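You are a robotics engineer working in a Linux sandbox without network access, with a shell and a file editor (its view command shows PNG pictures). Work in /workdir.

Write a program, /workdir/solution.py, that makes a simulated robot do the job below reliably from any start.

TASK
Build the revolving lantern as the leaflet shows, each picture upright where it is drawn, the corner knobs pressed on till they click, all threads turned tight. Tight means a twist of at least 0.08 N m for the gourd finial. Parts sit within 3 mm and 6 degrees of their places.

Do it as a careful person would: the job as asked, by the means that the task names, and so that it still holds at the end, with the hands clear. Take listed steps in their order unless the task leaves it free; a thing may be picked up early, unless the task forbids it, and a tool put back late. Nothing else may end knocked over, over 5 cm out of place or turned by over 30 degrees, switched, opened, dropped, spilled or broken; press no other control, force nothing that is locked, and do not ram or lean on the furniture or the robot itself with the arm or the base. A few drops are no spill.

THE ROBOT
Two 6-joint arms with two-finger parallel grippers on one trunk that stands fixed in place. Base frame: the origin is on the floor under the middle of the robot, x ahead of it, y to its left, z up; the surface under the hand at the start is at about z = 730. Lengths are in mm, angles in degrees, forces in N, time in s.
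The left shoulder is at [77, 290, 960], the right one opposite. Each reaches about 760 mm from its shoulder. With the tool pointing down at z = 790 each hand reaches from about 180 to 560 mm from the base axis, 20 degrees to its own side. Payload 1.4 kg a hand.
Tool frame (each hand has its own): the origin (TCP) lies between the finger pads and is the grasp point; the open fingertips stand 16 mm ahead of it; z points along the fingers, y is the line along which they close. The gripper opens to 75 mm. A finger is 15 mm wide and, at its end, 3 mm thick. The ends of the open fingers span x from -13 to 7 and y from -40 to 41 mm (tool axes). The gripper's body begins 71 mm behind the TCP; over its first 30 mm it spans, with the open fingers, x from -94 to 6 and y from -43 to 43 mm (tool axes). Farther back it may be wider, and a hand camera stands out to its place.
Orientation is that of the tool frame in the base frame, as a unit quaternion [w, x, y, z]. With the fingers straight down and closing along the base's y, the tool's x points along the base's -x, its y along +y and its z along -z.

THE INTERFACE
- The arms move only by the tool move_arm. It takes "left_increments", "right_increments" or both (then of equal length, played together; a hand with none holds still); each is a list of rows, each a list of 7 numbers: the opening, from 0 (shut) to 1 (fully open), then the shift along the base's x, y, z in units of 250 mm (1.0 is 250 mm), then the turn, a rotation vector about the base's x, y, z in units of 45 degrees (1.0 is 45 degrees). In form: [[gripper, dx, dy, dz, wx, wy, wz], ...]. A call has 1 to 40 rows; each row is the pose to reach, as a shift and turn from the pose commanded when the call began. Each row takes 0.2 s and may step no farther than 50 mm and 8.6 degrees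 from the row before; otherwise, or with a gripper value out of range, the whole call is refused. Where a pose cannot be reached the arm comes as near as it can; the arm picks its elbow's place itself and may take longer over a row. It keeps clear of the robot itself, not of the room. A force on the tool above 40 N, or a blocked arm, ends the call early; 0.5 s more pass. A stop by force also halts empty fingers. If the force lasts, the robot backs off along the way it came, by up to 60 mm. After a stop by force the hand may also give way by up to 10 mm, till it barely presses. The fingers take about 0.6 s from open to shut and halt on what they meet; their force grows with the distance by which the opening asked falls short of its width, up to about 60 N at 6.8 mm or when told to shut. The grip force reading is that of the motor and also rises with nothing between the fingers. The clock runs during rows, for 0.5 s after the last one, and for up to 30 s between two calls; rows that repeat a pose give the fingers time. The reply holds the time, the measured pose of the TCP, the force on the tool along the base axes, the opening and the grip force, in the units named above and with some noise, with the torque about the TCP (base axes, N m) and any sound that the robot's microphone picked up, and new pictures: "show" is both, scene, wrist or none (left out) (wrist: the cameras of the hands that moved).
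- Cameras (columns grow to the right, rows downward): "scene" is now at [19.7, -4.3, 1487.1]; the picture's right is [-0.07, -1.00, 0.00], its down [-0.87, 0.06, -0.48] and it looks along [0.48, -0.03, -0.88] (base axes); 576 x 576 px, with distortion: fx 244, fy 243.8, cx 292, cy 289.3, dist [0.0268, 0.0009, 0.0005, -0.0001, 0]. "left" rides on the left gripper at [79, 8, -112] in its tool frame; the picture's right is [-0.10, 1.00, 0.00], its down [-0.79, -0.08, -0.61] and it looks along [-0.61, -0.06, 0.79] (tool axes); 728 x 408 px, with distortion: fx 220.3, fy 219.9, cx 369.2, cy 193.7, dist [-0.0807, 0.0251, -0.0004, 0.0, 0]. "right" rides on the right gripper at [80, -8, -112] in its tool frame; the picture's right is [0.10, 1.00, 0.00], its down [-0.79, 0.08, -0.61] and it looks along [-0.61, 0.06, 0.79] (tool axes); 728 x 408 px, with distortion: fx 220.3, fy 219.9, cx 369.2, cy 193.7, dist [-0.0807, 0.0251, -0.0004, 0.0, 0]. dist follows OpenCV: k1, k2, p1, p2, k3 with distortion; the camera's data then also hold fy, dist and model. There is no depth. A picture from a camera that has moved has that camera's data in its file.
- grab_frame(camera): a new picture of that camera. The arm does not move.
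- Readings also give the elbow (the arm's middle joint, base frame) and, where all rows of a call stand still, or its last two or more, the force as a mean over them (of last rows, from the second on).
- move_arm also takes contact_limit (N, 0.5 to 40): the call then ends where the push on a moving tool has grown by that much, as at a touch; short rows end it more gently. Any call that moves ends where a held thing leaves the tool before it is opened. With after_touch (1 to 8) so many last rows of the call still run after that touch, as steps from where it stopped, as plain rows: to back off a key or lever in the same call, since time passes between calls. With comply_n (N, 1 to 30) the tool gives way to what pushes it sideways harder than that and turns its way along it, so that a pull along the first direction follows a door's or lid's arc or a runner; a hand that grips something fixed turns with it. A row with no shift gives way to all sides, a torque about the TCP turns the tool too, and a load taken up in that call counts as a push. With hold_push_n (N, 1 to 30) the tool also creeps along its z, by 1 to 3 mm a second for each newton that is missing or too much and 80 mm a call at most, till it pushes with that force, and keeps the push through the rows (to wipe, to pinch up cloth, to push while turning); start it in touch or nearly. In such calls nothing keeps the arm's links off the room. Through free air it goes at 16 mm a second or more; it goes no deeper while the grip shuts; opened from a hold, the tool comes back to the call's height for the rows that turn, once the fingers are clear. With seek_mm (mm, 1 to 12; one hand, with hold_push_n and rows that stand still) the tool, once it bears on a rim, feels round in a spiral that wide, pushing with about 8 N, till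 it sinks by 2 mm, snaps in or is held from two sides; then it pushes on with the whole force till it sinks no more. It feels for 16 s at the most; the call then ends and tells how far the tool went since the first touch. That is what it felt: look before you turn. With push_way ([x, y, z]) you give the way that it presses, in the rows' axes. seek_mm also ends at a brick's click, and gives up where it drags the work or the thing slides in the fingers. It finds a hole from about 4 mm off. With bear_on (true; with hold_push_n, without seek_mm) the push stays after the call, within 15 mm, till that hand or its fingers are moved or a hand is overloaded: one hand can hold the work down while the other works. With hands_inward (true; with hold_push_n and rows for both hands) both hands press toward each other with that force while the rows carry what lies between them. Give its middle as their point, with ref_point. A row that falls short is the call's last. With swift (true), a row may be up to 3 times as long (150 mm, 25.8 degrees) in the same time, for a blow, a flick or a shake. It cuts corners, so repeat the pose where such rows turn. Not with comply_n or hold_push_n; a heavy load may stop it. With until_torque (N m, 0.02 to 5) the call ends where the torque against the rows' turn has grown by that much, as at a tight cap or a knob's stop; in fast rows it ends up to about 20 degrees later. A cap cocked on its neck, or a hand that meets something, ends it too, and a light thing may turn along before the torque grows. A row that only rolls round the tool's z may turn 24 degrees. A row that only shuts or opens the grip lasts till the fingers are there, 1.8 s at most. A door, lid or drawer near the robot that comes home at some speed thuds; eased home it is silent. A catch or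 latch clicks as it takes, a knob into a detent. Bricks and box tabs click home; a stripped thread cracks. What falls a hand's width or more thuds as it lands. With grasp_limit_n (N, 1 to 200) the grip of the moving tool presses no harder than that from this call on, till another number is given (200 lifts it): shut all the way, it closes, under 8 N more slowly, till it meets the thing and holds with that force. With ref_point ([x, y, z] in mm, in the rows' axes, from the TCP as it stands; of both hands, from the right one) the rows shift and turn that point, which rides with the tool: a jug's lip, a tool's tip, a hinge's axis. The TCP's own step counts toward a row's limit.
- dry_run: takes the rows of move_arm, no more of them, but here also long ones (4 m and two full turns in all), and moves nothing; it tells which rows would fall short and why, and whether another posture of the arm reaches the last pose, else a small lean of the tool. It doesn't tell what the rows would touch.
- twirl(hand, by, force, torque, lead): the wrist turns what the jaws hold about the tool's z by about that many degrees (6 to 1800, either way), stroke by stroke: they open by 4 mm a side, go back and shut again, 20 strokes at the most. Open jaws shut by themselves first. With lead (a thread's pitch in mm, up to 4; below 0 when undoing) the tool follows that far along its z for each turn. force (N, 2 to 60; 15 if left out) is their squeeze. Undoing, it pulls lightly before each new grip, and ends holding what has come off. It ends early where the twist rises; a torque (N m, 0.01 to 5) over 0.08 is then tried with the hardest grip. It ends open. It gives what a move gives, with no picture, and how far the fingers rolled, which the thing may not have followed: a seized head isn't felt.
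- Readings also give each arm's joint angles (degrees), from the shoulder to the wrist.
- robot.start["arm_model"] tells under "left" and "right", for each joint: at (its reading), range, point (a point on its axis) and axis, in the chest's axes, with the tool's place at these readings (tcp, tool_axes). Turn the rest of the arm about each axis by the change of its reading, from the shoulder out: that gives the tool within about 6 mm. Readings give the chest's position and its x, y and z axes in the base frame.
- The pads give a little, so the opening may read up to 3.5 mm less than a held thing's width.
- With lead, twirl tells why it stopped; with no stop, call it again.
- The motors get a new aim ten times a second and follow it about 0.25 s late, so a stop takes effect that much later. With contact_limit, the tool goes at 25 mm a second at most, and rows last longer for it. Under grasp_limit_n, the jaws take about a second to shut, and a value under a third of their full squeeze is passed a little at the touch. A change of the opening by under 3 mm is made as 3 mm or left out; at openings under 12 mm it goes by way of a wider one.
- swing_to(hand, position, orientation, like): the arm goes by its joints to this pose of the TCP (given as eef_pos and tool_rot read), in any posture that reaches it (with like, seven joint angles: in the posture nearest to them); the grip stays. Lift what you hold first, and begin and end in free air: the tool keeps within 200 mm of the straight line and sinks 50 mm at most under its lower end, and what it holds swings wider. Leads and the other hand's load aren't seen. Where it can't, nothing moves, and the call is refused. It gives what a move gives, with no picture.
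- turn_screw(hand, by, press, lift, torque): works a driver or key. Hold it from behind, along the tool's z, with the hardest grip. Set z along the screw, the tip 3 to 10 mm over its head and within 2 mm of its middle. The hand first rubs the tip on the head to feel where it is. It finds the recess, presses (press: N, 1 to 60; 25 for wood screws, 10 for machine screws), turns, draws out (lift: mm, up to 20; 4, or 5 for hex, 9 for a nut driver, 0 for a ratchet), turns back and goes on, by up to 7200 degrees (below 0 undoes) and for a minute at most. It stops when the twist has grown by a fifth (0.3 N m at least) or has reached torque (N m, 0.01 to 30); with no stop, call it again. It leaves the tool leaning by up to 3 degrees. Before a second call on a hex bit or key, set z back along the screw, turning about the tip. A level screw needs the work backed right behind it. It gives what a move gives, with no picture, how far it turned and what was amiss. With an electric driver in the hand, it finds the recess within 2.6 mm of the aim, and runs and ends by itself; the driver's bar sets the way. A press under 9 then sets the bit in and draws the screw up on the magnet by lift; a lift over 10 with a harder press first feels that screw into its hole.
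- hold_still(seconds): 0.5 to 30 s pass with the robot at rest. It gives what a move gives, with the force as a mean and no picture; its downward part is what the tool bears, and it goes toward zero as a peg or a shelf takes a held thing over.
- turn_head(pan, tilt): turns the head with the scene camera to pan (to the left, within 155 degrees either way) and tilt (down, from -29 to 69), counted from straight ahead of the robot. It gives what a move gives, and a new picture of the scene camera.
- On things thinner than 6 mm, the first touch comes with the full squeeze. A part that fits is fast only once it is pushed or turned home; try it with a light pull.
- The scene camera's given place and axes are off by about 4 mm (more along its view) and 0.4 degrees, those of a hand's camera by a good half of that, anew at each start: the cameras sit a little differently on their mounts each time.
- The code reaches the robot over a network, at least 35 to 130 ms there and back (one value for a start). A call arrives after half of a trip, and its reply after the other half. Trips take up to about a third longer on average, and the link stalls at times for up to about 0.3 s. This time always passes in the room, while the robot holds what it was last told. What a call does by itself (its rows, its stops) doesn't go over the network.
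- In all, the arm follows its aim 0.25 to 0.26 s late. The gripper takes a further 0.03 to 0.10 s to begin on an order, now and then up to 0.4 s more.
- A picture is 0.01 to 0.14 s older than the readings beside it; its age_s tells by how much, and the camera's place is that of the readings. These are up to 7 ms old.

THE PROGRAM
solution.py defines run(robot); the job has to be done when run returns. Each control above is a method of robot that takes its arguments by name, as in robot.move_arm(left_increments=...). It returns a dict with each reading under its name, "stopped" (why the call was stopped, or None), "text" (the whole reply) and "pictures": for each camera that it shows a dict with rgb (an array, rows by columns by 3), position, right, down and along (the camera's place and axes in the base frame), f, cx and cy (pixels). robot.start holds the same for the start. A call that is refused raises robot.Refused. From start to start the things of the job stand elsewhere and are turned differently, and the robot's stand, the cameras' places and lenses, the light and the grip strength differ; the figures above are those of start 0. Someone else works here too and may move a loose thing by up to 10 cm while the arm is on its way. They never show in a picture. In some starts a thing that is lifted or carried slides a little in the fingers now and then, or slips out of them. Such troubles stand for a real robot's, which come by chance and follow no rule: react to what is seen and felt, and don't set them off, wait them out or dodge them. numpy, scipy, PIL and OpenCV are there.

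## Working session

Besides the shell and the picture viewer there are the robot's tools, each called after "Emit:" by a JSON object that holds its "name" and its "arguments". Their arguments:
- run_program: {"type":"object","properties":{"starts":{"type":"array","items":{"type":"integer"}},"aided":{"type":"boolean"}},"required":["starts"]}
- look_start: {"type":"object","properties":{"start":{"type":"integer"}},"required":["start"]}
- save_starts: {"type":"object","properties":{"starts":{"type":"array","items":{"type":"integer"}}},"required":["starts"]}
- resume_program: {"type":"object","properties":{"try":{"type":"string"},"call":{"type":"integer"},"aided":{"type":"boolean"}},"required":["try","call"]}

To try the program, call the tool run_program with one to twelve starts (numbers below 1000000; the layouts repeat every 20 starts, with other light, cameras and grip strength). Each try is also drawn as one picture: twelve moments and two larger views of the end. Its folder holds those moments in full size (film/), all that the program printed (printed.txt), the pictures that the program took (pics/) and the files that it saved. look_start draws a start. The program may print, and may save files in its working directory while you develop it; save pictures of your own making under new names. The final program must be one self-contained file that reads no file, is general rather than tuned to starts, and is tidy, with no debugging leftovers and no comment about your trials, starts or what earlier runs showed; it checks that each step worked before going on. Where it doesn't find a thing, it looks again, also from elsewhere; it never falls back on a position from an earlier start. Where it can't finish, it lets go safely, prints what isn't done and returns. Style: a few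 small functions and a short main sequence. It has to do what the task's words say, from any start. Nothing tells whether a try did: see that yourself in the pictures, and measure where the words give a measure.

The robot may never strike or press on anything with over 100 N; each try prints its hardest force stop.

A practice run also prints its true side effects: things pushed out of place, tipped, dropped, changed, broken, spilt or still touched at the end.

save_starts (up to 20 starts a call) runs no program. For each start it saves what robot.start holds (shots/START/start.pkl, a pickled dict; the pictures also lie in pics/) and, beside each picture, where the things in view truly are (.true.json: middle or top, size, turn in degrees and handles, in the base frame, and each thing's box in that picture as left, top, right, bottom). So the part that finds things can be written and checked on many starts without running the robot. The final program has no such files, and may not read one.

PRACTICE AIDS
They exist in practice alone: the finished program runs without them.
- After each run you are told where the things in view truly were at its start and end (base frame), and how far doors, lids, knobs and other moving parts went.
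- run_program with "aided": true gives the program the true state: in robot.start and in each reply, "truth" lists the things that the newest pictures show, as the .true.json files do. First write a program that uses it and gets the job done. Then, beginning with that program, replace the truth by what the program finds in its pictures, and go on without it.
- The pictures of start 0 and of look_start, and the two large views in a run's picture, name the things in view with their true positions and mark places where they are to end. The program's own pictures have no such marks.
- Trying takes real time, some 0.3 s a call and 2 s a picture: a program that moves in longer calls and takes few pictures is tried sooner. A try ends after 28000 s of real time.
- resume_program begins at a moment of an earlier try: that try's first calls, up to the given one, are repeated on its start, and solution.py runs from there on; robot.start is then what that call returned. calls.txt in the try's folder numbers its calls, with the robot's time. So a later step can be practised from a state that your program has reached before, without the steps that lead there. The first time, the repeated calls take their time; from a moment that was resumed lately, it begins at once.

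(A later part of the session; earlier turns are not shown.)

Emit:
{"name": "run_program", "arguments": {"starts": [112,113,114,115,116,117,118,119,123,125,126,128], "aided": false}}

```text
start 112: the program ran to its end; ended at 1924 s after 893 calls; force stops 0; side effects: none; picture: runs/047_start112/film.png
truly, at the start (base frame, mm): lantern base middle [401.0, -164.0, 742.0], turned 60.0 degrees; bamboo post middle [242.0, 179.0, 816.0], turned -89.0 degrees; bamboo post middle [312.0, 181.0, 816.0], turned -89.0 degrees; bamboo post middle [382.0, 183.0, 816.0], turned -89.0 degrees; bamboo post middle [452.0, 185.0, 816.0], turned -89.0 degrees; red star panel middle [312.0, 291.0, 798.0], turned -89.0 degrees; yellow carp panel middle [451.0, 295.0, 798.0], turned -89.0 degrees; blue moon panel middle [236.0, 289.0, 798.0], turned -89.0 degrees; green lotus panel middle [379.0, 293.0, 798.0], turned -89.0 degrees; tin candle middle [255.0, -355.0, 749.0], turned -90.0 degrees; tin candle middle [256.0, -430.0, 749.0], turned -90.0 degrees; paper shadow drum middle [466.0, -363.0, 768.0], turned -90.0 degrees; foil vane wheel middle [353.0, -364.0, 744.0], turned -90.0 degrees; lantern roof middle [430.0, -508.0, 751.0], turned -90.0 degrees; corner knob middle [243.0, 121.0, 747.0], turned -89.0 degrees; corner knob middle [313.0, 123.0, 747.0], turned -89.0 degrees
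truly, at the end (base frame, mm): lantern base middle [349.0, -57.0, 742.0], turned 83.0 degrees; bamboo post middle [401.0, -124.0, 822.0], turned -97.0 degrees; bamboo post middle [282.0, -109.0, 822.0], turned 173.0 degrees; bamboo post middle [416.0, -5.0, 822.0], turned -97.0 degrees; bamboo post middle [297.0, 10.0, 822.0], turned -97.0 degrees; red star panel middle [409.0, -64.0, 816.0], turned -97.0 degrees; yellow carp panel middle [357.0, 3.0, 816.0], turned -7.0 degrees; blue moon panel middle [289.0, -49.0, 816.0], turned -97.0 degrees; green lotus panel middle [341.0, -116.0, 816.0], turned -7.0 degrees; paper shadow drum middle [349.0, -56.0, 820.0], turned -65.0 degrees; foil vane wheel middle [349.0, -56.0, 860.0], turned -92.0 degrees; lantern roof middle [349.0, -57.0, 895.0], turned -8.0 degrees; corner knob middle [297.0, 10.0, 900.0], turned -41.0 degrees; corner knob middle [416.0, -5.0, 900.0], turned -132.0 degrees; corner knob middle [282.0, -109.0, 900.0], turned -79.0 degrees; corner knob middle [401.0, -124.0, 900.0], turned -170.0 degrees

start 113: the program ran to its end; ended at 1739 s after 798 calls; force stops 0; side effects: none; picture: runs/047_start113/film.png
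truly, at the start (base frame, mm): lantern base middle [519.0, 19.0, 742.0], turned -45.0 degrees; bamboo post middle [390.0, 302.0, 816.0], turned -92.0 degrees; bamboo post middle [460.0, 300.0, 816.0], turned -92.0 degrees; bamboo post middle [530.0, 298.0, 816.0], turned -92.0 degrees; bamboo post middle [600.0, 296.0, 816.0], turned -92.0 degrees; red star panel middle [462.0, 410.0, 798.0], turned -92.0 degrees; yellow carp panel middle [602.0, 406.0, 798.0], turned -92.0 degrees; blue moon panel middle [392.0, 412.0, 798.0], turned -92.0 degrees; green lotus panel middle [532.0, 408.0, 798.0], turned -92.0 degrees; tin candle middle [410.0, -190.0, 749.0], turned -90.0 degrees; tin candle middle [410.0, -265.0, 749.0], turned -90.0 degrees; lantern spindle middle [410.0, -330.0, 797.0], turned -90.0 degrees; paper shadow drum middle [620.0, -200.0, 768.0], turned -90.0 degrees; foil vane wheel middle [507.0, -200.0, 744.0], turned -90.0 degrees; lantern roof middle [583.0, -345.0, 751.0], turned -90.0 degrees; corner knob middle [389.0, 244.0, 747.0], turned -92.0 degrees
truly, at the end (base frame, mm): lantern base middle [408.0, -45.0, 742.0], turned 81.0 degrees; bamboo post middle [458.0, -113.0, 822.0], turned 171.0 degrees; bamboo post middle [339.0, -95.0, 822.0], turned -99.0 degrees; bamboo post middle [476.0, 6.0, 822.0], turned -99.0 degrees; bamboo post middle [357.0, 24.0, 822.0], turned -99.0 degrees; red star panel middle [467.0, -54.0, 816.0], turned 81.0 degrees; yellow carp panel middle [417.0, 15.0, 816.0], turned 171.0 degrees; blue moon panel middle [348.0, -35.0, 816.0], turned 81.0 degrees; green lotus panel middle [398.0, -104.0, 816.0], turned 171.0 degrees; paper shadow drum middle [408.0, -44.0, 820.0], turned -67.0 degrees; foil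 vane wheel middle [408.0, -45.0, 860.0], turned -32.0 degrees; lantern roof middle [408.0, -44.0, 895.0], turned -9.0 degrees; corner knob middle [357.0, 24.0, 900.0], turned -131.0 degrees; corner knob middle [476.0, 6.0, 900.0], turned -89.0 degrees; corner knob middle [339.0, -95.0, 900.0], turned -149.0 degrees; corner knob middle [458.0, -113.0, 900.0], turned -119.0 degrees

start 114: the program ran to its end; ended at 1843 s after 844 calls; force stops 0; side effects: none; picture: runs/047_start114/film.png
truly, at the start (base frame, mm): lantern base middle [435.0, -64.0, 742.0], turned 71.0 degrees; bamboo post middle [255.0, 183.0, 816.0], turned -86.0 degrees; bamboo post middle [325.0, 188.0, 816.0], turned -86.0 degrees; bamboo post middle [395.0, 192.0, 816.0], turned -86.0 degrees; bamboo post middle [464.0, 197.0, 816.0], turned -86.0 degrees; red star panel middle [320.0, 298.0, 798.0], turned -86.0 degrees; yellow carp panel middle [459.0, 307.0, 798.0], turned -86.0 degrees; blue moon panel middle [251.0, 293.0, 798.0], turned -86.0 degrees; green lotus panel middle [390.0, 302.0, 798.0], turned -86.0 degrees; tin candle middle [255.0, -290.0, 749.0], turned -90.0 degrees; tin candle middle [255.0, -365.0, 749.0], turned -90.0 degrees; lantern spindle middle [256.0, -430.0, 797.0], turned -90.0 degrees; paper shadow drum middle [465.0, -299.0, 768.0], turned -90.0 degrees; foil vane wheel middle [352.0, -299.0, 744.0], turned -90.0 degrees; lantern roof middle [429.0, -444.0, 751.0], turned -90.0 degrees; corner knob middle [259.0, 125.0, 747.0], turned -86.0 degrees
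truly, at the end (base frame, mm): lantern base middle [350.0, -59.0, 742.0], turned 83.0 degrees; bamboo post middle [402.0, -126.0, 822.0], turned -7.0 degrees; bamboo post middle [283.0, -110.0, 822.0], turned 173.0 degrees; bamboo post middle [418.0, -7.0, 822.0], turned -97.0 degrees; bamboo post middle [299.0, 9.0, 822.0], turned -97.0 degrees; red star panel middle [410.0, -67.0, 816.0], turned -98.0 degrees; yellow carp panel middle [359.0, 1.0, 816.0], turned 172.0 degrees; blue moon panel middle [291.0, -50.0, 816.0], turned 82.0 degrees; green lotus panel middle [342.0, -118.0, 816.0], turned -8.0 degrees; paper shadow drum middle [350.0, -59.0, 820.0], turned -68.0 degrees; foil vane wheel middle [350.0, -59.0, 860.0], turned -97.0 degrees; lantern roof middle [350.0, -59.0, 895.0], turned -8.0 degrees; corner knob middle [299.0, 9.0, 900.0], turned -55.0 degrees; corner knob middle [418.0, -7.0, 900.0], turned -142.0 degrees; corner knob middle [283.0, -110.0, 900.0], turned -61.0 degrees; corner knob middle [402.0, -126.0, 900.0], turned -58.0 degrees

start 115: the program ran to its end; ended at 1768 s after 830 calls; force stops 0; side effects: none; picture: runs/047_start115/film.png
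truly, at the start (base frame, mm): lantern base middle [459.0, -118.0, 742.0], turned 16.0 degrees; bamboo post middle [305.0, 105.0, 816.0], turned -89.0 degrees; bamboo post middle [375.0, 106.0, 816.0], turned -89.0 degrees; bamboo post middle [445.0, 107.0, 816.0], turned -89.0 degrees; bamboo post middle [515.0, 107.0, 816.0], turned -89.0 degrees; red star panel middle [372.0, 216.0, 798.0], turned -89.0 degrees; yellow carp panel middle [512.0, 217.0, 798.0], turned -89.0 degrees; blue moon panel middle [302.0, 215.0, 798.0], turned -89.0 degrees; green lotus panel middle [442.0, 217.0, 798.0], turned -89.0 degrees; tin candle middle [309.0, -389.0, 749.0], turned -90.0 degrees; tin candle middle [310.0, -464.0, 749.0], turned -90.0 degrees; lantern spindle middle [310.0, -529.0, 797.0], turned -90.0 degrees; paper shadow drum middle [519.0, -398.0, 768.0], turned -90.0 degrees; foil vane wheel middle [406.0, -399.0, 744.0], turned -90.0 degrees; lantern roof middle [484.0, -543.0, 751.0], turned -90.0 degrees; corner knob middle [306.0, 47.0, 747.0], turned -89.0 degrees
truly, at the end (base frame, mm): lantern base middle [349.0, -98.0, 742.0], turned 83.0 degrees; bamboo post middle [401.0, -165.0, 822.0], turned -97.0 degrees; bamboo post middle [282.0, -150.0, 822.0], turned 173.0 degrees; bamboo post middle [416.0, -46.0, 822.0], turned -97.0 degrees; bamboo post middle [297.0, -31.0, 822.0], turned 173.0 degrees; red star panel middle [409.0, -106.0, 816.0], turned -98.0 degrees; yellow carp panel middle [357.0, -38.0, 816.0], turned -8.0 degrees; blue moon panel middle [290.0, -90.0, 816.0], turned -98.0 degrees; green lotus panel middle [341.0, -158.0, 816.0], turned -8.0 degrees; paper shadow drum middle [349.0, -98.0, 820.0], turned -162.0 degrees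; foil vane wheel middle [350.0, -98.0, 860.0], turned -46.0 degrees; lantern roof middle [349.0, -98.0, 895.0], turned -98.0 degrees; corner knob middle [297.0, -31.0, 900.0], turned -70.0 degrees; corner knob middle [416.0, -46.0, 900.0], turned -109.0 degrees; corner knob middle [282.0, -150.0, 900.0], turned -140.0 degrees; corner knob middle [401.0, -165.0, 900.0], turned -129.0 degrees

start 116: the program ran to its end; ended at 1883 s after 854 calls; force stops 0; side effects: none; picture: runs/047_start116/film.png
truly, at the start (base frame, mm): lantern base middle [340.0, -36.0, 742.0], turned 132.0 degrees; bamboo post middle [256.0, 200.0, 816.0], turned -87.0 degrees; bamboo post middle [326.0, 203.0, 816.0], turned -87.0 degrees; bamboo post middle [396.0, 206.0, 816.0], turned -87.0 degrees; bamboo post middle [466.0, 210.0, 816.0], turned -87.0 degrees; red star panel middle [319.0, 313.0, 798.0], turned -87.0 degrees; yellow carp panel middle [459.0, 319.0, 798.0], turned -87.0 degrees; blue moon panel middle [253.0, 310.0, 798.0], turned -87.0 degrees; green lotus panel middle [389.0, 316.0, 798.0], turned -87.0 degrees; tin candle middle [254.0, -243.0, 749.0], turned -89.0 degrees; tin candle middle [255.0, -318.0, 749.0], turned -89.0 degrees; lantern spindle middle [255.0, -383.0, 797.0], turned -89.0 degrees; paper shadow drum middle [464.0, -251.0, 768.0], turned -89.0 degrees; foil vane wheel middle [351.0, -252.0, 744.0], turned -89.0 degrees; lantern roof middle [429.0, -397.0, 751.0], turned -89.0 degrees; corner knob middle [259.0, 142.0, 747.0], turned -87.0 degrees
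truly, at the end (base frame, mm): lantern base middle [349.0, -58.0, 742.0], turned 83.0 degrees; bamboo post middle [401.0, -125.0, 822.0], turned -7.0 degrees; bamboo post middle [282.0, -111.0, 822.0], turned 173.0 degrees; bamboo post middle [416.0, -6.0, 822.0], turned -97.0 degrees; bamboo post middle [296.0, 8.0, 822.0], turned -97.0 degrees; red star panel middle [408.0, -66.0, 816.0], turned 83.0 degrees; yellow carp panel middle [356.0, 1.0, 816.0], turned 173.0 degrees; blue moon panel middle [289.0, -51.0, 816.0], turned 83.0 degrees; green lotus panel middle [341.0, -118.0, 816.0], turned 173.0 degrees; paper shadow drum middle [349.0, -58.0, 820.0], turned -66.0 degrees; foil vane wheel middle [349.0, -58.0, 860.0], turned 22.0 degrees; lantern roof middle [349.0, -58.0, 895.0], turned -8.0 degrees; corner knob middle [296.0, 8.0, 900.0], turned -31.0 degrees; corner knob middle [415.0, -6.0, 900.0], turned -157.0 degrees; corner knob middle [282.0, -111.0, 900.0], turned -71.0 degrees; corner knob middle [401.0, -125.0, 900.0], turned -65.0 degrees

start 117: the program ran to its end; ended at 1690 s after 793 calls; force stops 0; side effects: none; picture: runs/047_start117/film.png
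truly, at the start (base frame, mm): lantern base middle [462.0, -7.0, 742.0], turned -130.0 degrees; bamboo post middle [295.0, 290.0, 816.0], turned -89.0 degrees; bamboo post middle [365.0, 292.0, 816.0], turned -89.0 degrees; bamboo post middle [435.0, 293.0, 816.0], turned -89.0 degrees; bamboo post middle [504.0, 295.0, 816.0], turned -89.0 degrees; red star panel middle [360.0, 401.0, 798.0], turned -89.0 degrees; yellow carp panel middle [500.0, 405.0, 798.0], turned -89.0 degrees; blue moon panel middle [290.0, 400.0, 798.0], turned -89.0 degrees; green lotus panel middle [430.0, 403.0, 798.0], turned -89.0 degrees; tin candle middle [310.0, -190.0, 749.0], turned -90.0 degrees; tin candle middle [310.0, -265.0, 749.0], turned -90.0 degrees; lantern spindle middle [310.0, -330.0, 797.0], turned -90.0 degrees; paper shadow drum middle [520.0, -200.0, 768.0], turned -90.0 degrees; foil vane wheel middle [407.0, -200.0, 744.0], turned -90.0 degrees; lantern roof middle [483.0, -345.0, 751.0], turned -90.0 degrees; corner knob middle [296.0, 232.0, 747.0], turned -89.0 degrees
truly, at the end (base frame, mm): lantern base middle [338.0, -50.0, 742.0], turned 83.0 degrees; bamboo post middle [391.0, -117.0, 822.0], turned -97.0 degrees; bamboo post middle [272.0, -103.0, 822.0], turned 173.0 degrees; bamboo post middle [405.0, 2.0, 822.0], turned -97.0 degrees; bamboo post middle [286.0, 16.0, 822.0], turned -97.0 degrees; red star panel middle [398.0, -58.0, 816.0], turned 83.0 degrees; yellow carp panel middle [346.0, 9.0, 816.0], turned 173.0 degrees; blue moon panel middle [279.0, -43.0, 816.0], turned 83.0 degrees; green lotus panel middle [331.0, -110.0, 816.0], turned 173.0 degrees; paper shadow drum middle [338.0, -50.0, 820.0], turned -89.0 degrees; foil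 vane wheel middle [338.0, -50.0, 860.0], turned -1.0 degrees; lantern roof middle [338.0, -50.0, 895.0], turned -7.0 degrees; corner knob middle [286.0, 16.0, 900.0], turned -147.0 degrees; corner knob middle [405.0, 2.0, 900.0], turned -123.0 degrees; corner knob middle [272.0, -103.0, 900.0], turned -138.0 degrees; corner knob middle [391.0, -117.0, 900.0], turned -176.0 degrees

start 118: the program ran to its end; ended at 1688 s after 778 calls; force stops 0; side effects: none; picture: runs/047_start118/film.png
truly, at the start (base frame, mm): lantern base middle [484.0, -79.0, 742.0], turned 73.0 degrees; bamboo post middle [355.0, 231.0, 816.0], turned -91.0 degrees; bamboo post middle [425.0, 231.0, 816.0], turned -91.0 degrees; bamboo post middle [495.0, 230.0, 816.0], turned -91.0 degrees; bamboo post middle [565.0, 229.0, 816.0], turned -91.0 degrees; red star panel middle [424.0, 341.0, 798.0], turned -91.0 degrees; yellow carp panel middle [564.0, 339.0, 798.0], turned -91.0 degrees; blue moon panel middle [354.0, 341.0, 798.0], turned -91.0 degrees; green lotus panel middle [494.0, 340.0, 798.0], turned -91.0 degrees; tin candle middle [361.0, -285.0, 749.0], turned -90.0 degrees; tin candle middle [361.0, -360.0, 749.0], turned -90.0 degrees; lantern spindle middle [362.0, -425.0, 797.0], turned -90.0 degrees; paper shadow drum middle [571.0, -293.0, 768.0], turned -90.0 degrees; foil vane wheel middle [458.0, -294.0, 744.0], turned -90.0 degrees; lantern roof middle [535.0, -438.0, 751.0], turned -90.0 degrees; corner knob middle [355.0, 173.0, 747.0], turned -91.0 degrees
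truly, at the end (base frame, mm): lantern base middle [353.0, -60.0, 742.0], turned 82.0 degrees; bamboo post middle [404.0, -127.0, 822.0], turned -8.0 degrees; bamboo post middle [285.0, -111.0, 822.0], turned 172.0 degrees; bamboo post middle [420.0, -8.0, 822.0], turned -98.0 degrees; bamboo post middle [302.0, 8.0, 822.0], turned -98.0 degrees; red star panel middle [412.0, -68.0, 816.0], turned 82.0 degrees; yellow carp panel middle [361.0, 0.0, 816.0], turned 172.0 degrees; blue moon panel middle [293.0, -51.0, 816.0], turned 82.0 degrees; green lotus panel middle [344.0, -119.0, 816.0], turned 172.0 degrees; paper shadow drum middle [353.0, -59.0, 820.0], turned -67.0 degrees; foil vane wheel middle [354.0, -60.0, 860.0], turned 27.0 degrees; lantern roof middle [353.0, -60.0, 895.0], turned -9.0 degrees; corner knob middle [302.0, 8.0, 900.0], turned -126.0 degrees; corner knob middle [420.0, -8.0, 900.0], turned 180.0 degrees; corner knob middle [285.0, -111.0, 900.0], turned -74.0 degrees; corner knob middle [404.0, -127.0, 900.0], turned -91.0 degrees

start 119: the program ran to its end; ended at 115 s after 58 calls; force stops 0; side effects: none; picture: runs/047_start119/film.png
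truly, at the start (base frame, mm): lantern base middle [419.0, -56.0, 742.0], turned 34.0 degrees; bamboo post middle [300.0, 185.0, 816.0], turned -88.0 degrees; bamboo post middle [370.0, 188.0, 816.0], turned -88.0 degrees; bamboo post middle [440.0, 190.0, 816.0], turned -88.0 degrees; bamboo post middle [510.0, 192.0, 816.0], turned -88.0 degrees; red star panel middle [365.0, 297.0, 798.0], turned -88.0 degrees; yellow carp panel middle [505.0, 302.0, 798.0], turned -88.0 degrees; blue moon panel middle [295.0, 295.0, 798.0], turned -88.0 degrees; green lotus panel middle [435.0, 300.0, 798.0], turned -88.0 degrees; tin candle middle [310.0, -290.0, 749.0], turned -90.0 degrees; tin candle middle [310.0, -365.0, 749.0], turned -90.0 degrees; lantern spindle middle [310.0, -430.0, 797.0], turned -90.0 degrees; paper shadow drum middle [520.0, -300.0, 768.0], turned -90.0 degrees; foil vane wheel middle [407.0, -300.0, 744.0], turned -90.0 degrees; lantern roof middle [483.0, -445.0, 751.0], turned -90.0 degrees; corner knob middle [302.0, 127.0, 747.0], turned -88.0 degrees
truly, at the end (base frame, mm): lantern base middle [419.0, -56.0, 742.0], turned 34.0 degrees; bamboo post middle [300.0, 185.0, 816.0], turned -88.0 degrees; bamboo post middle [370.0, 188.0, 816.0], turned -88.0 degrees; bamboo post middle [440.0, 190.0, 816.0], turned -88.0 degrees; bamboo post middle [510.0, 192.0, 816.0], turned -88.0 degrees; red star panel middle [365.0, 297.0, 798.0], turned -88.0 degrees; yellow carp panel middle [505.0, 302.0, 798.0], turned -88.0 degrees; blue moon panel middle [295.0, 295.0, 798.0], turned -88.0 degrees; green lotus panel middle [435.0, 300.0, 798.0], turned -88.0 degrees; tin candle middle [310.0, -290.0, 749.0], turned -90.0 degrees; tin candle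 middle [310.0, -365.0, 749.0], turned -90.0 degrees; lantern spindle middle [310.0, -430.0, 797.0], turned -90.0 degrees; paper shadow drum middle [520.0, -300.0, 768.0], turned -90.0 degrees; foil vane wheel middle [407.0, -300.0, 744.0], turned -90.0 degrees; lantern roof middle [483.0, -445.0, 751.0], turned -90.0 degrees; corner knob middle [302.0, 127.0, 747.0], turned -88.0 degrees
Stopped: the base cannot be put in place. Not fitted: candle, candle, spindle, drum, wheel, post, post, post, post, moon panel, carp panel, star panel, lotus panel, roof, knob, knob, knob, knob, finial.

start 123: the program ran to its end; ended at 1808 s after 820 calls; force stops 0; side effects: none; picture: runs/047_start123/film.png
truly, at the start (base frame, mm): lantern base middle [521.0, -14.0, 742.0], turned 98.0 degrees; bamboo post middle [357.0, 218.0, 816.0], turned -91.0 degrees; bamboo post middle [427.0, 216.0, 816.0], turned -91.0 degrees; bamboo post middle [497.0, 214.0, 816.0], turned -91.0 degrees; bamboo post middle [567.0, 213.0, 816.0], turned -91.0 degrees; red star panel middle [427.0, 326.0, 798.0], turned -91.0 degrees; yellow carp panel middle [567.0, 323.0, 798.0], turned -91.0 degrees; blue moon panel middle [357.0, 328.0, 798.0], turned -91.0 degrees; green lotus panel middle [497.0, 324.0, 798.0], turned -91.0 degrees; tin candle middle [360.0, -290.0, 749.0], turned -90.0 degrees; tin candle middle [360.0, -365.0, 749.0], turned -90.0 degrees; lantern spindle middle [360.0, -430.0, 797.0], turned -90.0 degrees; paper shadow drum middle [570.0, -300.0, 768.0], turned -90.0 degrees; foil vane wheel middle [457.0, -300.0, 744.0], turned -90.0 degrees; lantern roof middle [533.0, -445.0, 751.0], turned -90.0 degrees; corner knob middle [355.0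, 160.0, 747.0], turned -91.0 degrees
truly, at the end (base frame, mm): lantern base middle [343.0, -67.0, 742.0], turned 83.0 degrees; bamboo post middle [395.0, -135.0, 822.0], turned -98.0 degrees; bamboo post middle [276.0, -119.0, 822.0], turned 172.0 degrees; bamboo post middle [411.0, -16.0, 822.0], turned -98.0 degrees; bamboo post middle [292.0, 0.0, 822.0], turned -98.0 degrees; red star panel middle [403.0, -76.0, 816.0], turned 82.0 degrees; yellow carp panel middle [352.0, -8.0, 816.0], turned 172.0 degrees; blue moon panel middle [284.0, -59.0, 816.0], turned 82.0 degrees; green lotus panel middle [335.0, -127.0, 816.0], turned 172.0 degrees; paper shadow drum middle [344.0, -67.0, 820.0], turned -70.0 degrees; foil vane wheel middle [344.0, -67.0, 860.0], turned 20.0 degrees; lantern roof middle [343.0, -67.0, 895.0], turned -8.0 degrees; corner knob middle [292.0, 0.0, 900.0], turned -99.0 degrees; corner knob middle [411.0, -16.0, 900.0], turned -164.0 degrees; corner knob middle [276.0, -119.0, 900.0], turned -95.0 degrees; corner knob middle [395.0, -135.0, 900.0], turned -175.0 degrees

start 125: the program ran to its end; ended at 1767 s after 811 calls; force stops 0; side effects: none; picture: runs/047_start125/film.png
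truly, at the start (base frame, mm): lantern base middle [566.0, -80.0, 742.0], turned 65.0 degrees; bamboo post middle [397.0, 213.0, 816.0], turned -91.0 degrees; bamboo post middle [467.0, 212.0, 816.0], turned -91.0 degrees; bamboo post middle [537.0, 212.0, 816.0], turned -91.0 degrees; bamboo post middle [607.0, 211.0, 816.0], turned -91.0 degrees; red star panel middle [466.0, 323.0, 798.0], turned -91.0 degrees; yellow carp panel middle [606.0, 321.0, 798.0], turned -91.0 degrees; blue moon panel middle [396.0, 323.0, 798.0], turned -91.0 degrees; green lotus panel middle [536.0, 322.0, 798.0], turned -91.0 degrees; tin candle middle [410.0, -311.0, 749.0], turned -90.0 degrees; tin candle middle [410.0, -386.0, 749.0], turned -90.0 degrees; lantern spindle middle [410.0, -451.0, 797.0], turned -90.0 degrees; paper shadow drum middle [620.0, -321.0, 768.0], turned -90.0 degrees; foil vane wheel middle [507.0, -321.0, 744.0], turned -90.0 degrees; lantern roof middle [583.0, -466.0, 751.0], turned -90.0 degrees; corner knob middle [396.0, 155.0, 747.0], turned -91.0 degrees
truly, at the end (base frame, mm): lantern base middle [382.0, -44.0, 742.0], turned 84.0 degrees; bamboo post middle [434.0, -111.0, 822.0], turned -96.0 degrees; bamboo post middle [315.0, -97.0, 822.0], turned 174.0 degrees; bamboo post middle [448.0, 8.0, 822.0], turned -96.0 degrees; bamboo post middle [329.0, 22.0, 822.0], turned -96.0 degrees; red star panel middle [441.0, -52.0, 816.0], turned 83.0 degrees; yellow carp panel middle [389.0, 15.0, 816.0], turned 173.0 degrees; blue moon panel middle [322.0, -37.0, 816.0], turned 83.0 degrees; green lotus panel middle [374.0, -104.0, 816.0], turned 173.0 degrees; paper shadow drum middle [382.0, -44.0, 820.0], turned -97.0 degrees; foil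 vane wheel middle [382.0, -44.0, 860.0], turned -43.0 degrees; lantern roof middle [382.0, -44.0, 895.0], turned -97.0 degrees; corner knob middle [329.0, 22.0, 900.0], turned -105.0 degrees; corner knob middle [448.0, 8.0, 900.0], turned -124.0 degrees; corner knob middle [315.0, -97.0, 900.0], turned -151.0 degrees; corner knob middle [434.0, -111.0, 900.0], turned -128.0 degrees

start 126: the program ran to its end; ended at 1828 s after 857 calls; force stops 0; side effects: none; picture: runs/047_start126/film.png
truly, at the start (base frame, mm): lantern base middle [259.0, -152.0, 742.0], turned -154.0 degrees; bamboo post middle [206.0, 156.0, 816.0], turned -88.0 degrees; bamboo post middle [276.0, 158.0, 816.0], turned -88.0 degrees; bamboo post middle [346.0, 161.0, 816.0], turned -88.0 degrees; bamboo post middle [416.0, 163.0, 816.0], turned -88.0 degrees; red star panel middle [270.0, 268.0, 798.0], turned -88.0 degrees; yellow carp panel middle [410.0, 273.0, 798.0], turned -88.0 degrees; blue moon panel middle [200.0, 266.0, 798.0], turned -88.0 degrees; green lotus panel middle [340.0, 270.0, 798.0], turned -88.0 degrees; tin candle middle [210.0, -340.0, 749.0], turned -90.0 degrees; tin candle middle [210.0, -415.0, 749.0], turned -90.0 degrees; paper shadow drum middle [420.0, -350.0, 768.0], turned -90.0 degrees; foil vane wheel middle [307.0, -350.0, 744.0], turned -90.0 degrees; lantern roof middle [383.0, -495.0, 751.0], turned -90.0 degrees; corner knob middle [208.0, 98.0, 747.0], turned -88.0 degrees; corner knob middle [278.0, 100.0, 747.0], turned -88.0 degrees
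truly, at the end (base frame, mm): lantern base middle [343.0, -60.0, 742.0], turned 84.0 degrees; bamboo post middle [396.0, -126.0, 822.0], turned -97.0 degrees; bamboo post middle [277.0, -113.0, 822.0], turned -96.0 degrees; bamboo post middle [409.0, -7.0, 822.0], turned -96.0 degrees; bamboo post middle [290.0, 6.0, 822.0], turned -96.0 degrees; red star panel middle [403.0, -66.0, 816.0], turned -96.0 degrees; yellow carp panel middle [350.0, 0.0, 816.0], turned -6.0 degrees; blue moon panel middle [283.0, -53.0, 816.0], turned 83.0 degrees; green lotus panel middle [336.0, -119.0, 816.0], turned -6.0 degrees; paper shadow drum middle [343.0, -59.0, 820.0], turned -64.0 degrees; foil vane wheel middle [343.0, -60.0, 860.0], turned -97.0 degrees; lantern roof middle [343.0, -60.0, 895.0], turned -97.0 degrees; corner knob middle [290.0, 6.0, 900.0], turned -65.0 degrees; corner knob middle [409.0, -7.0, 900.0], turned -85.0 degrees; corner knob middle [277.0, -113.0, 900.0], turned -62.0 degrees; corner knob middle [396.0, -126.0, 900.0], turned -178.0 degrees

start 128: the program ran to its end; ended at 2007 s after 886 calls; force stops 0; side effects: none; picture: runs/047_start128/film.png
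truly, at the start (base frame, mm): lantern base middle [340.0, -148.0, 742.0], turned 18.0 degrees; bamboo post middle [197.0, 145.0, 816.0], turned -90.0 degrees; bamboo post middle [267.0, 145.0, 816.0], turned -90.0 degrees; bamboo post middle [337.0, 145.0, 816.0], turned -90.0 degrees; bamboo post middle [407.0, 145.0, 816.0], turned -90.0 degrees; red star panel middle [265.0, 255.0, 798.0], turned -90.0 degrees; yellow carp panel middle [405.0, 255.0, 798.0], turned -90.0 degrees; blue moon panel middle [195.0, 255.0, 798.0], turned -90.0 degrees; green lotus panel middle [335.0, 255.0, 798.0], turned -90.0 degrees; tin candle middle [207.0, -347.0, 749.0], turned -90.0 degrees; tin candle middle [207.0, -422.0, 749.0], turned -90.0 degrees; lantern spindle middle [207.0, -487.0, 797.0], turned -90.0 degrees; paper shadow drum middle [417.0, -356.0, 768.0], turned -90.0 degrees; foil vane wheel middle [304.0, -356.0, 744.0], turned -90.0 degrees; lantern roof middle [380.0, -501.0, 751.0], turned -90.0 degrees; corner knob middle [197.0, 87.0, 747.0], turned -90.0 degrees
truly, at the end (base frame, mm): lantern base middle [349.0, -63.0, 742.0], turned 83.0 degrees; bamboo post middle [401.0, -130.0, 822.0], turned -97.0 degrees; bamboo post middle [282.0, -115.0, 822.0], turned -97.0 degrees; bamboo post middle [416.0, -11.0, 822.0], turned -97.0 degrees; bamboo post middle [297.0, 4.0, 822.0], turned 173.0 degrees; red star panel middle [408.0, -70.0, 816.0], turned -98.0 degrees; yellow carp panel middle [356.0, -3.0, 816.0], turned -8.0 degrees; blue moon panel middle [289.0, -55.0, 816.0], turned 82.0 degrees; green lotus panel middle [341.0, -122.0, 816.0], turned -8.0 degrees; paper shadow drum middle [349.0, -62.0, 820.0], turned -68.0 degrees; foil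 vane wheel middle [349.0, -62.0, 860.0], turned 22.0 degrees; lantern roof middle [349.0, -63.0, 895.0], turned -8.0 degrees; corner knob middle [297.0, 4.0, 900.0], turned -96.0 degrees; corner knob middle [416.0, -11.0, 900.0], turned 80.0 degrees; corner knob middle [282.0, -115.0, 900.0], turned -77.0 degrees; corner knob middle [401.0, -130.0, 900.0], turned -121.0 degrees
```

```bash
cd /workdir/runs/047_start119; cat printed.txt; cut -c1-200 calls.txt; ls pics | head -80; cd ..; for d in 047_*; do echo $d $(wc -c < $d/printed.txt); done
```

```text
Stopped: the base cannot be put in place. Not fitted: candle, candle, spindle, drum, wheel, post, post, post, post, moon panel, carp panel, star panel, lotus panel, roof, knob, knob, knob, knob, finial.
1 2.6 s move_arm
2 7.3 s move_arm
3 7.4 s grab_frame
4 10.8 s dry_run
5 13.6 s move_arm
6 13.7 s grab_frame
7 14.3 s dry_run
8 17.6 s move_arm
9 17.7 s grab_frame
10 18.3 s dry_run
11 23.2 s move_arm
12 23.3 s grab_frame
13 25.8 s move_arm
14 29.0 s move_arm
15 30.2 s turn_head
16 34.1 s move_arm
17 34.2 s grab_frame
18 37.5 s dry_run
19 40.4 s move_arm
20 40.5 s grab_frame
21 41.1 s dry_run
22 44.4 s move_arm
23 44.5 s grab_frame
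24 45.0 s dry_run
25 49.9 s move_arm
26 50.0 s grab_frame
27 52.6 s move_arm
28 55.8 s move_arm
29 57.0 s turn_head
30 61.1 s move_arm
31 61.2 s grab_frame
32 64.5 s dry_run
33 67.4 s move_arm
34 67.5 s grab_frame
35 68.1 s dry_run
36 71.4 s move_arm
37 71.5 s grab_frame
38 72.1 s dry_run
39 77.0 s move_arm
40 77.1 s grab_frame
41 79.6 s move_arm
42 82.9 s move_arm
43 84.2 s turn_head
44 88.3 s move_arm
45 88.4 s grab_frame
46 91.7 s dry_run
47 94.5 s move_arm
48 94.6 s grab_frame
49 95.2 s dry_run
50 98.5 s move_arm
51 98.6 s grab_frame
52 99.2 s dry_run
53 104.1 s move_arm
54 104.2 s grab_frame
55 106.8 s move_arm
56 110.0 s move_arm
57 111.2 s turn_head
58 115.3 s move_arm
000_left.json
000_left.png
000_right.json
000_right.png
000_scene.json
000_scene.png
004_scene.json
004_scene.png
008_right.json
008_right.png
011_right.json
011_right.png
015_right.json
015_right.png
019_scene.json
019_scene.png
021_scene.json
021_scene.png
025_right.json
025_right.png
028_right.json
028_right.png
032_right.json
032_right.png
036_scene.json
036_scene.png
038_scene.json
038_scene.png
042_right.json
042_right.png
045_right.json
045_right.png
049_right.json
049_right.png
053_scene.json
053_scene.png
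055_scene.json
055_scene.png
059_right.json
059_right.png
062_right.json
062_right.png
066_right.json
066_right.png
070_scene.json
070_scene.png
047_start112 0
047_start113 0
047_start114 0
047_start115 0
047_start116 0
047_start117 0
047_start118 0
047_start119 203
047_start123 0
047_start125 0
047_start126 0
047_start128 0
```

View /workdir/runs/047_start119/film.png

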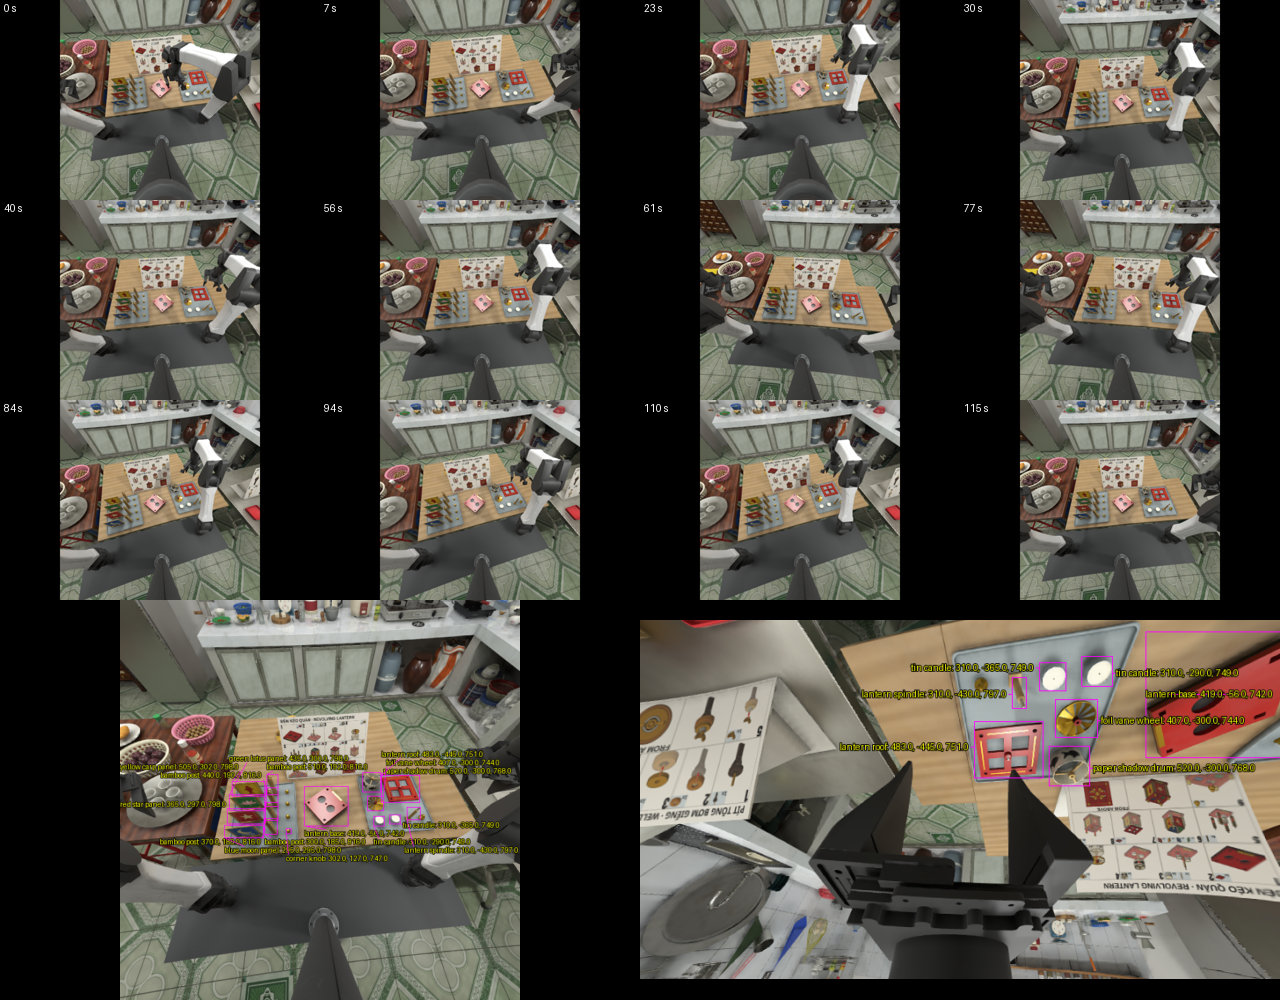

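```bash
cd /workdir/dev; grep -n "def hunt" -B2 -A48 final.py; grep -n "^def red\b\|^def red(" -B3 -A30 final.py; grep -n "BASE_AFAR\b" final.py | head; cat fake.py | head -60
```

```text
429-
430-
431:def hunt(picture, shape, tint, period, spots, count):
432-    """Tries an upright shape on the spots where its tint shows. Returns the best distinct scores and frames."""
433-    back, step = inv(picture.eye), min(period, 15)
434-    ahead = carry(back, spots[:, None] + np.outer((.2, .5, .85), (0, 0, shape.cloud[:, 2].max())))
435-    pixels = picture.pixels(ahead)
436-    tinted = picture.level(pixels, tint, 2.5) * look_up(picture.free, pixels) > .2
437-    spots = spots[(tinted & picture.shows(pixels) & (ahead[..., 2] > 80)).any(1) & picture.overlooks(spots)]
438-    tiles, scores, frames, found = spots[:, :2] // 120, [np.zeros(0)], [np.zeros((0, 4, 4))], []
439-    for tile in np.unique(tiles, axis=0):
440-        near = spots[(tiles == tile).all(1)]
441-        near = near[norm(near - near.mean(0)).argsort()]
442-        for yaw in np.arange(0, period, step / 2 if period > 90 else step):
443-            frames.append(poses(np.c_[near, np.tile((0, 0, yaw), (len(near), 1))]))
444-            scores.append(search(picture, shape, back @ frames[-1], reach=2.))
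445-    scores, frames = np.hstack(scores), np.vstack(frames)
446-    while len(scores) and len(found) < count:
447-        found.append(sharpen(picture, shape, frames[scores.argmax()]))
448-        apart = norm(frames[:, :2, 3] - found[-1][1][:2, 3]) > 25
449-        scores, frames = scores[apart], frames[apart]
450-    return sorted(found, key=lambda entry: -entry[0])
451-
452-
453-def confirm(pictures, shape, frame):
454-    """How much all the pictures speak for an upright shape near a frame, and the frame that they agree on."""
455-    merit, frames, weights = 0, [frame], [1e-9]
456-    for picture in (picture for picture in pictures if picture.overlooks(frame[:3, 3])):
457-        pixels = picture.pixels(carry(inv(picture.eye) @ frame, shape.cloud))
458-        inside = picture.shows(pixels)
459-        score, best = sharpen(picture, shape, frame)
460-        merit += score * inside.mean() - .1 * (inside * look_up(picture.free, pixels)).mean()
461-        frames.append(best)
462-        weights.append(max(score * inside.mean(), .01) ** 3)
463-    place = np.average([best[:3, 3] for best in frames], 0, weights)
464-    return merit, at(*place, yaw_of(frames[np.argmax(weights)]))
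465-
466-
467-# ---------------------------------------------------------------- the parts, each in its own frame with z up
468-
469-TABLE, TRAY, DECK = 730., 736., 754.
470-CORNERS = ((60, 60), (-60, 60), (-60, -60), (60, -60))
471-WELLS = ((0, 33), (0, -33))
472-
473-BASE = Shape([(block(75, 75, -14, 0), None), (block(75, 75, -.1, 0), lacquer), (block(2, 36, -1, 2.5, 74.5), None)], [
474-    (loop[::-1], lacquer) for loop in [oblong(4.5, 35, 0, 70), ring(4.05, 0)]
475-    + [oblong(5.1, 5.1, 0, *corner) for corner in CORNERS] + [ring(19.6, 0, *well) for well in WELLS]])
476-BASE_AFAR = Shape([(block(75, 75, -14, 0), red)], [(loop, bright) for loop, _ in BASE.marks[1:]])
477-PLATE = np.linspace((70, -30, 0), (70, 30, 0), 21)
478-CANDLE = Shape([(turned((17.5, 0), (19, 1.5), (19, 25)), None)], [(ring(18.7, 25), bright)])
479-SPINDLE = Shape([(turned((6, 12), (6, 99)), yellow), (turned((2.5, 0), (4, 3), (4, 12)), yellow),
123-    return np.clip((value - low) / (high - low), 0, 1)
124-
125-
126:def red(rgb):
127-    r, g, b = np.moveaxis(rgb, -1, 0)
128-    return soft((r + b - 2 * g) / (r + g + b + 60), .01, .14) * soft((r - g) / (r + g + 40), .02, .12)
129-
130-
131-def lacquer(rgb):
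132-    """Red paint in the light, against other colours and against the dark of a hole or a side."""
133-    return red(rgb) * soft(rgb[..., 0], 25, 130)
134-
135-
136-def yellow(rgb):
137-    r, g, b = np.moveaxis(rgb, -1, 0)
138-    return soft((np.minimum(r, g) - b) / (g + b + 30), .02, .18)
139-
140-
141-def gold(rgb):
142-    r, g, b = np.moveaxis(rgb, -1, 0)
143-    return soft((np.minimum(r, g) - b) / (g + b + 30), .1, .5)
144-
145-
146-def wood(rgb):
147-    r, g, b = np.moveaxis(rgb, -1, 0)
148-    return yellow(rgb) * (1 - soft((np.minimum(r, g) - b) / (g + b + 30), .36, .52))
149-
150-
151-def green(rgb):
152-    r, g, b = np.moveaxis(rgb, -1, 0)
153-    return soft((g - np.maximum(r, b)) / (g + r + 30), -.02, .16)
154-
155-
156-def blue(rgb):
476:BASE_AFAR = Shape([(block(75, 75, -14, 0), red)], [(loop, bright) for loop, _ in BASE.marks[1:]])
1210:        found = hunt(picture, BASE_AFAR, red, 180, grid(DECK).reshape(-1, 3), 1)
"""kinematics-only run of the sources: fake.py start"""
import sys,pickle,json,numpy as np,time,viz,glob
m=viz.module('abcdefgh');LOG=[];np.set_printoptions(precision=1,suppress=True,linewidth=200);m.log=lambda *a:LOG.append(' '.join(map(str,a)))
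s0=int(sys.argv[1]);st=pickle.load(open(f'/workdir/shots/{s0}/start.pkl','rb'));ROWS=[0]
truth={}
for f in glob.glob(f'/workdir/shots/{s0}/pics/*.true.json'):
    d=json.load(open(f));d=d if isinstance(d,list) else d.get('things') or d.get('truth')
    for t in d: truth[t['name'],tuple(t['centre'])]=t
def local(name):
    f=sys._getframe(2)
    while f:
        if name in f.f_locals: return f.f_locals[name]
        f=f.f_back
def send(s,path,still=3,**k):
    s.read=s.sent=np.array(path[-1]);ROWS[0]+=len(path)+still+2.5;s.width=s.opening or (local('kind').width-.5 if local('kind') else 26.2)
    tw=list(local("part").twists) if local("part") else [];s.reply={s.side+'_ft_force':[0,0,0],s.side+'_gripper_force':0,s.side+'_ft_torque':[0,0,.07+.2*(isinstance(tw,list) and len(tw)>30)]}
    s.caught|=local("force") is not None and local("kind") is None
m.Arm.rebase=lambda s:None
m.FRICTION=m.FRICTION*0;m.BACKLASH=m.BACKLASH*0
m.Arm.send=send;m.Arm.reaches=lambda s,x:True
m.find=lambda pic,shape,place,spread,covers=(),**k:(place(np.zeros(len(spread))) is None or np.zeros(len(spread)),np.linalg.cholesky(spread) is None or spread,1.)
N={'tin candle': 'candle', 'lantern spindle': 'spindle', 'paper shadow drum': 'drum', 'foil vane wheel': 'wheel', 'bamboo post': 'post','lantern roof': 'roof', 'red star panel': 'star panel', 'yellow carp panel': 'carp panel','blue moon panel': 'moon panel', 'green lotus panel': 'lotus panel'}
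def identify(pictures,spots,names,misses):
    P=[m.Part(m.KINDS[N[t['name']]],m.at(*t['centre'][:2],736,t['yaw'])) for t in truth.values() if t['name'] in N]
    return P+[m.Part(m.KINDS['knob'],m.at(0,-58)@p.frame) for p in P if p.kind.name=='post']+[m.Part(m.KINDS['finial'],m.at(0,-63)@p.frame) for p in P if p.kind.name=='spindle']
m.identify=identify
class R:
    start=st
    class Refused(Exception): pass
    def grab_frame(s,camera): return st
import copy
CASES=[];_post=m.Bench.post_lookout
def post(b,arm,tools,skip):
    if len(sys.argv)>3: yield_case(b,arm,tools)
    _post(b,arm,tools,skip)
def yield_case(b,arm,tools):
    other=arm.mate;side=np.sign(other.pivots[0,1]);cloud=np.vstack([b.things(other),*map(arm.cloud,arm.series(tools))]);row=[]
    for c in CAND:
        x,y,z,yaw,pitch=c;key=(c,other.side)
        if key not in IK: IK[key]=other.solve(m.aim(other.site()[:3,3]+(x,side*y,z),-side*yaw,pitch))
        angles,miss=IK[key]
        row.append(b.doubt(arm,angles,tools[1:]) if miss<15 and angles[2]<140 and other.gap(angles,cloud,12)>42 else 9)
    CASES.append((local('name'),other.side,row));pickle.dump((CAND,CASES),open(f'/tmp/look{s0}.pkl','wb'))
import itertools;IK={}
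CAND=[c for c in itertools.product((-110,-40,30,90,145),(100,145,190,240),(120,165,215,270),(5,45,80),(15,35)) if c[0]+120*np.cos(np.radians(c[3]))<180]
m.Bench.post_lookout=post
t=time.time()
try: m.run(R())
finally: print('\n'.join(l[:150] for l in LOG if l.startswith(tuple(sys.argv[2].split(','))if len(sys.argv)>2 else ('=====','plan','lookout','TROUBLE'))));print('cpu',time.time()-t,'sim',ROWS[0]*.2)
```

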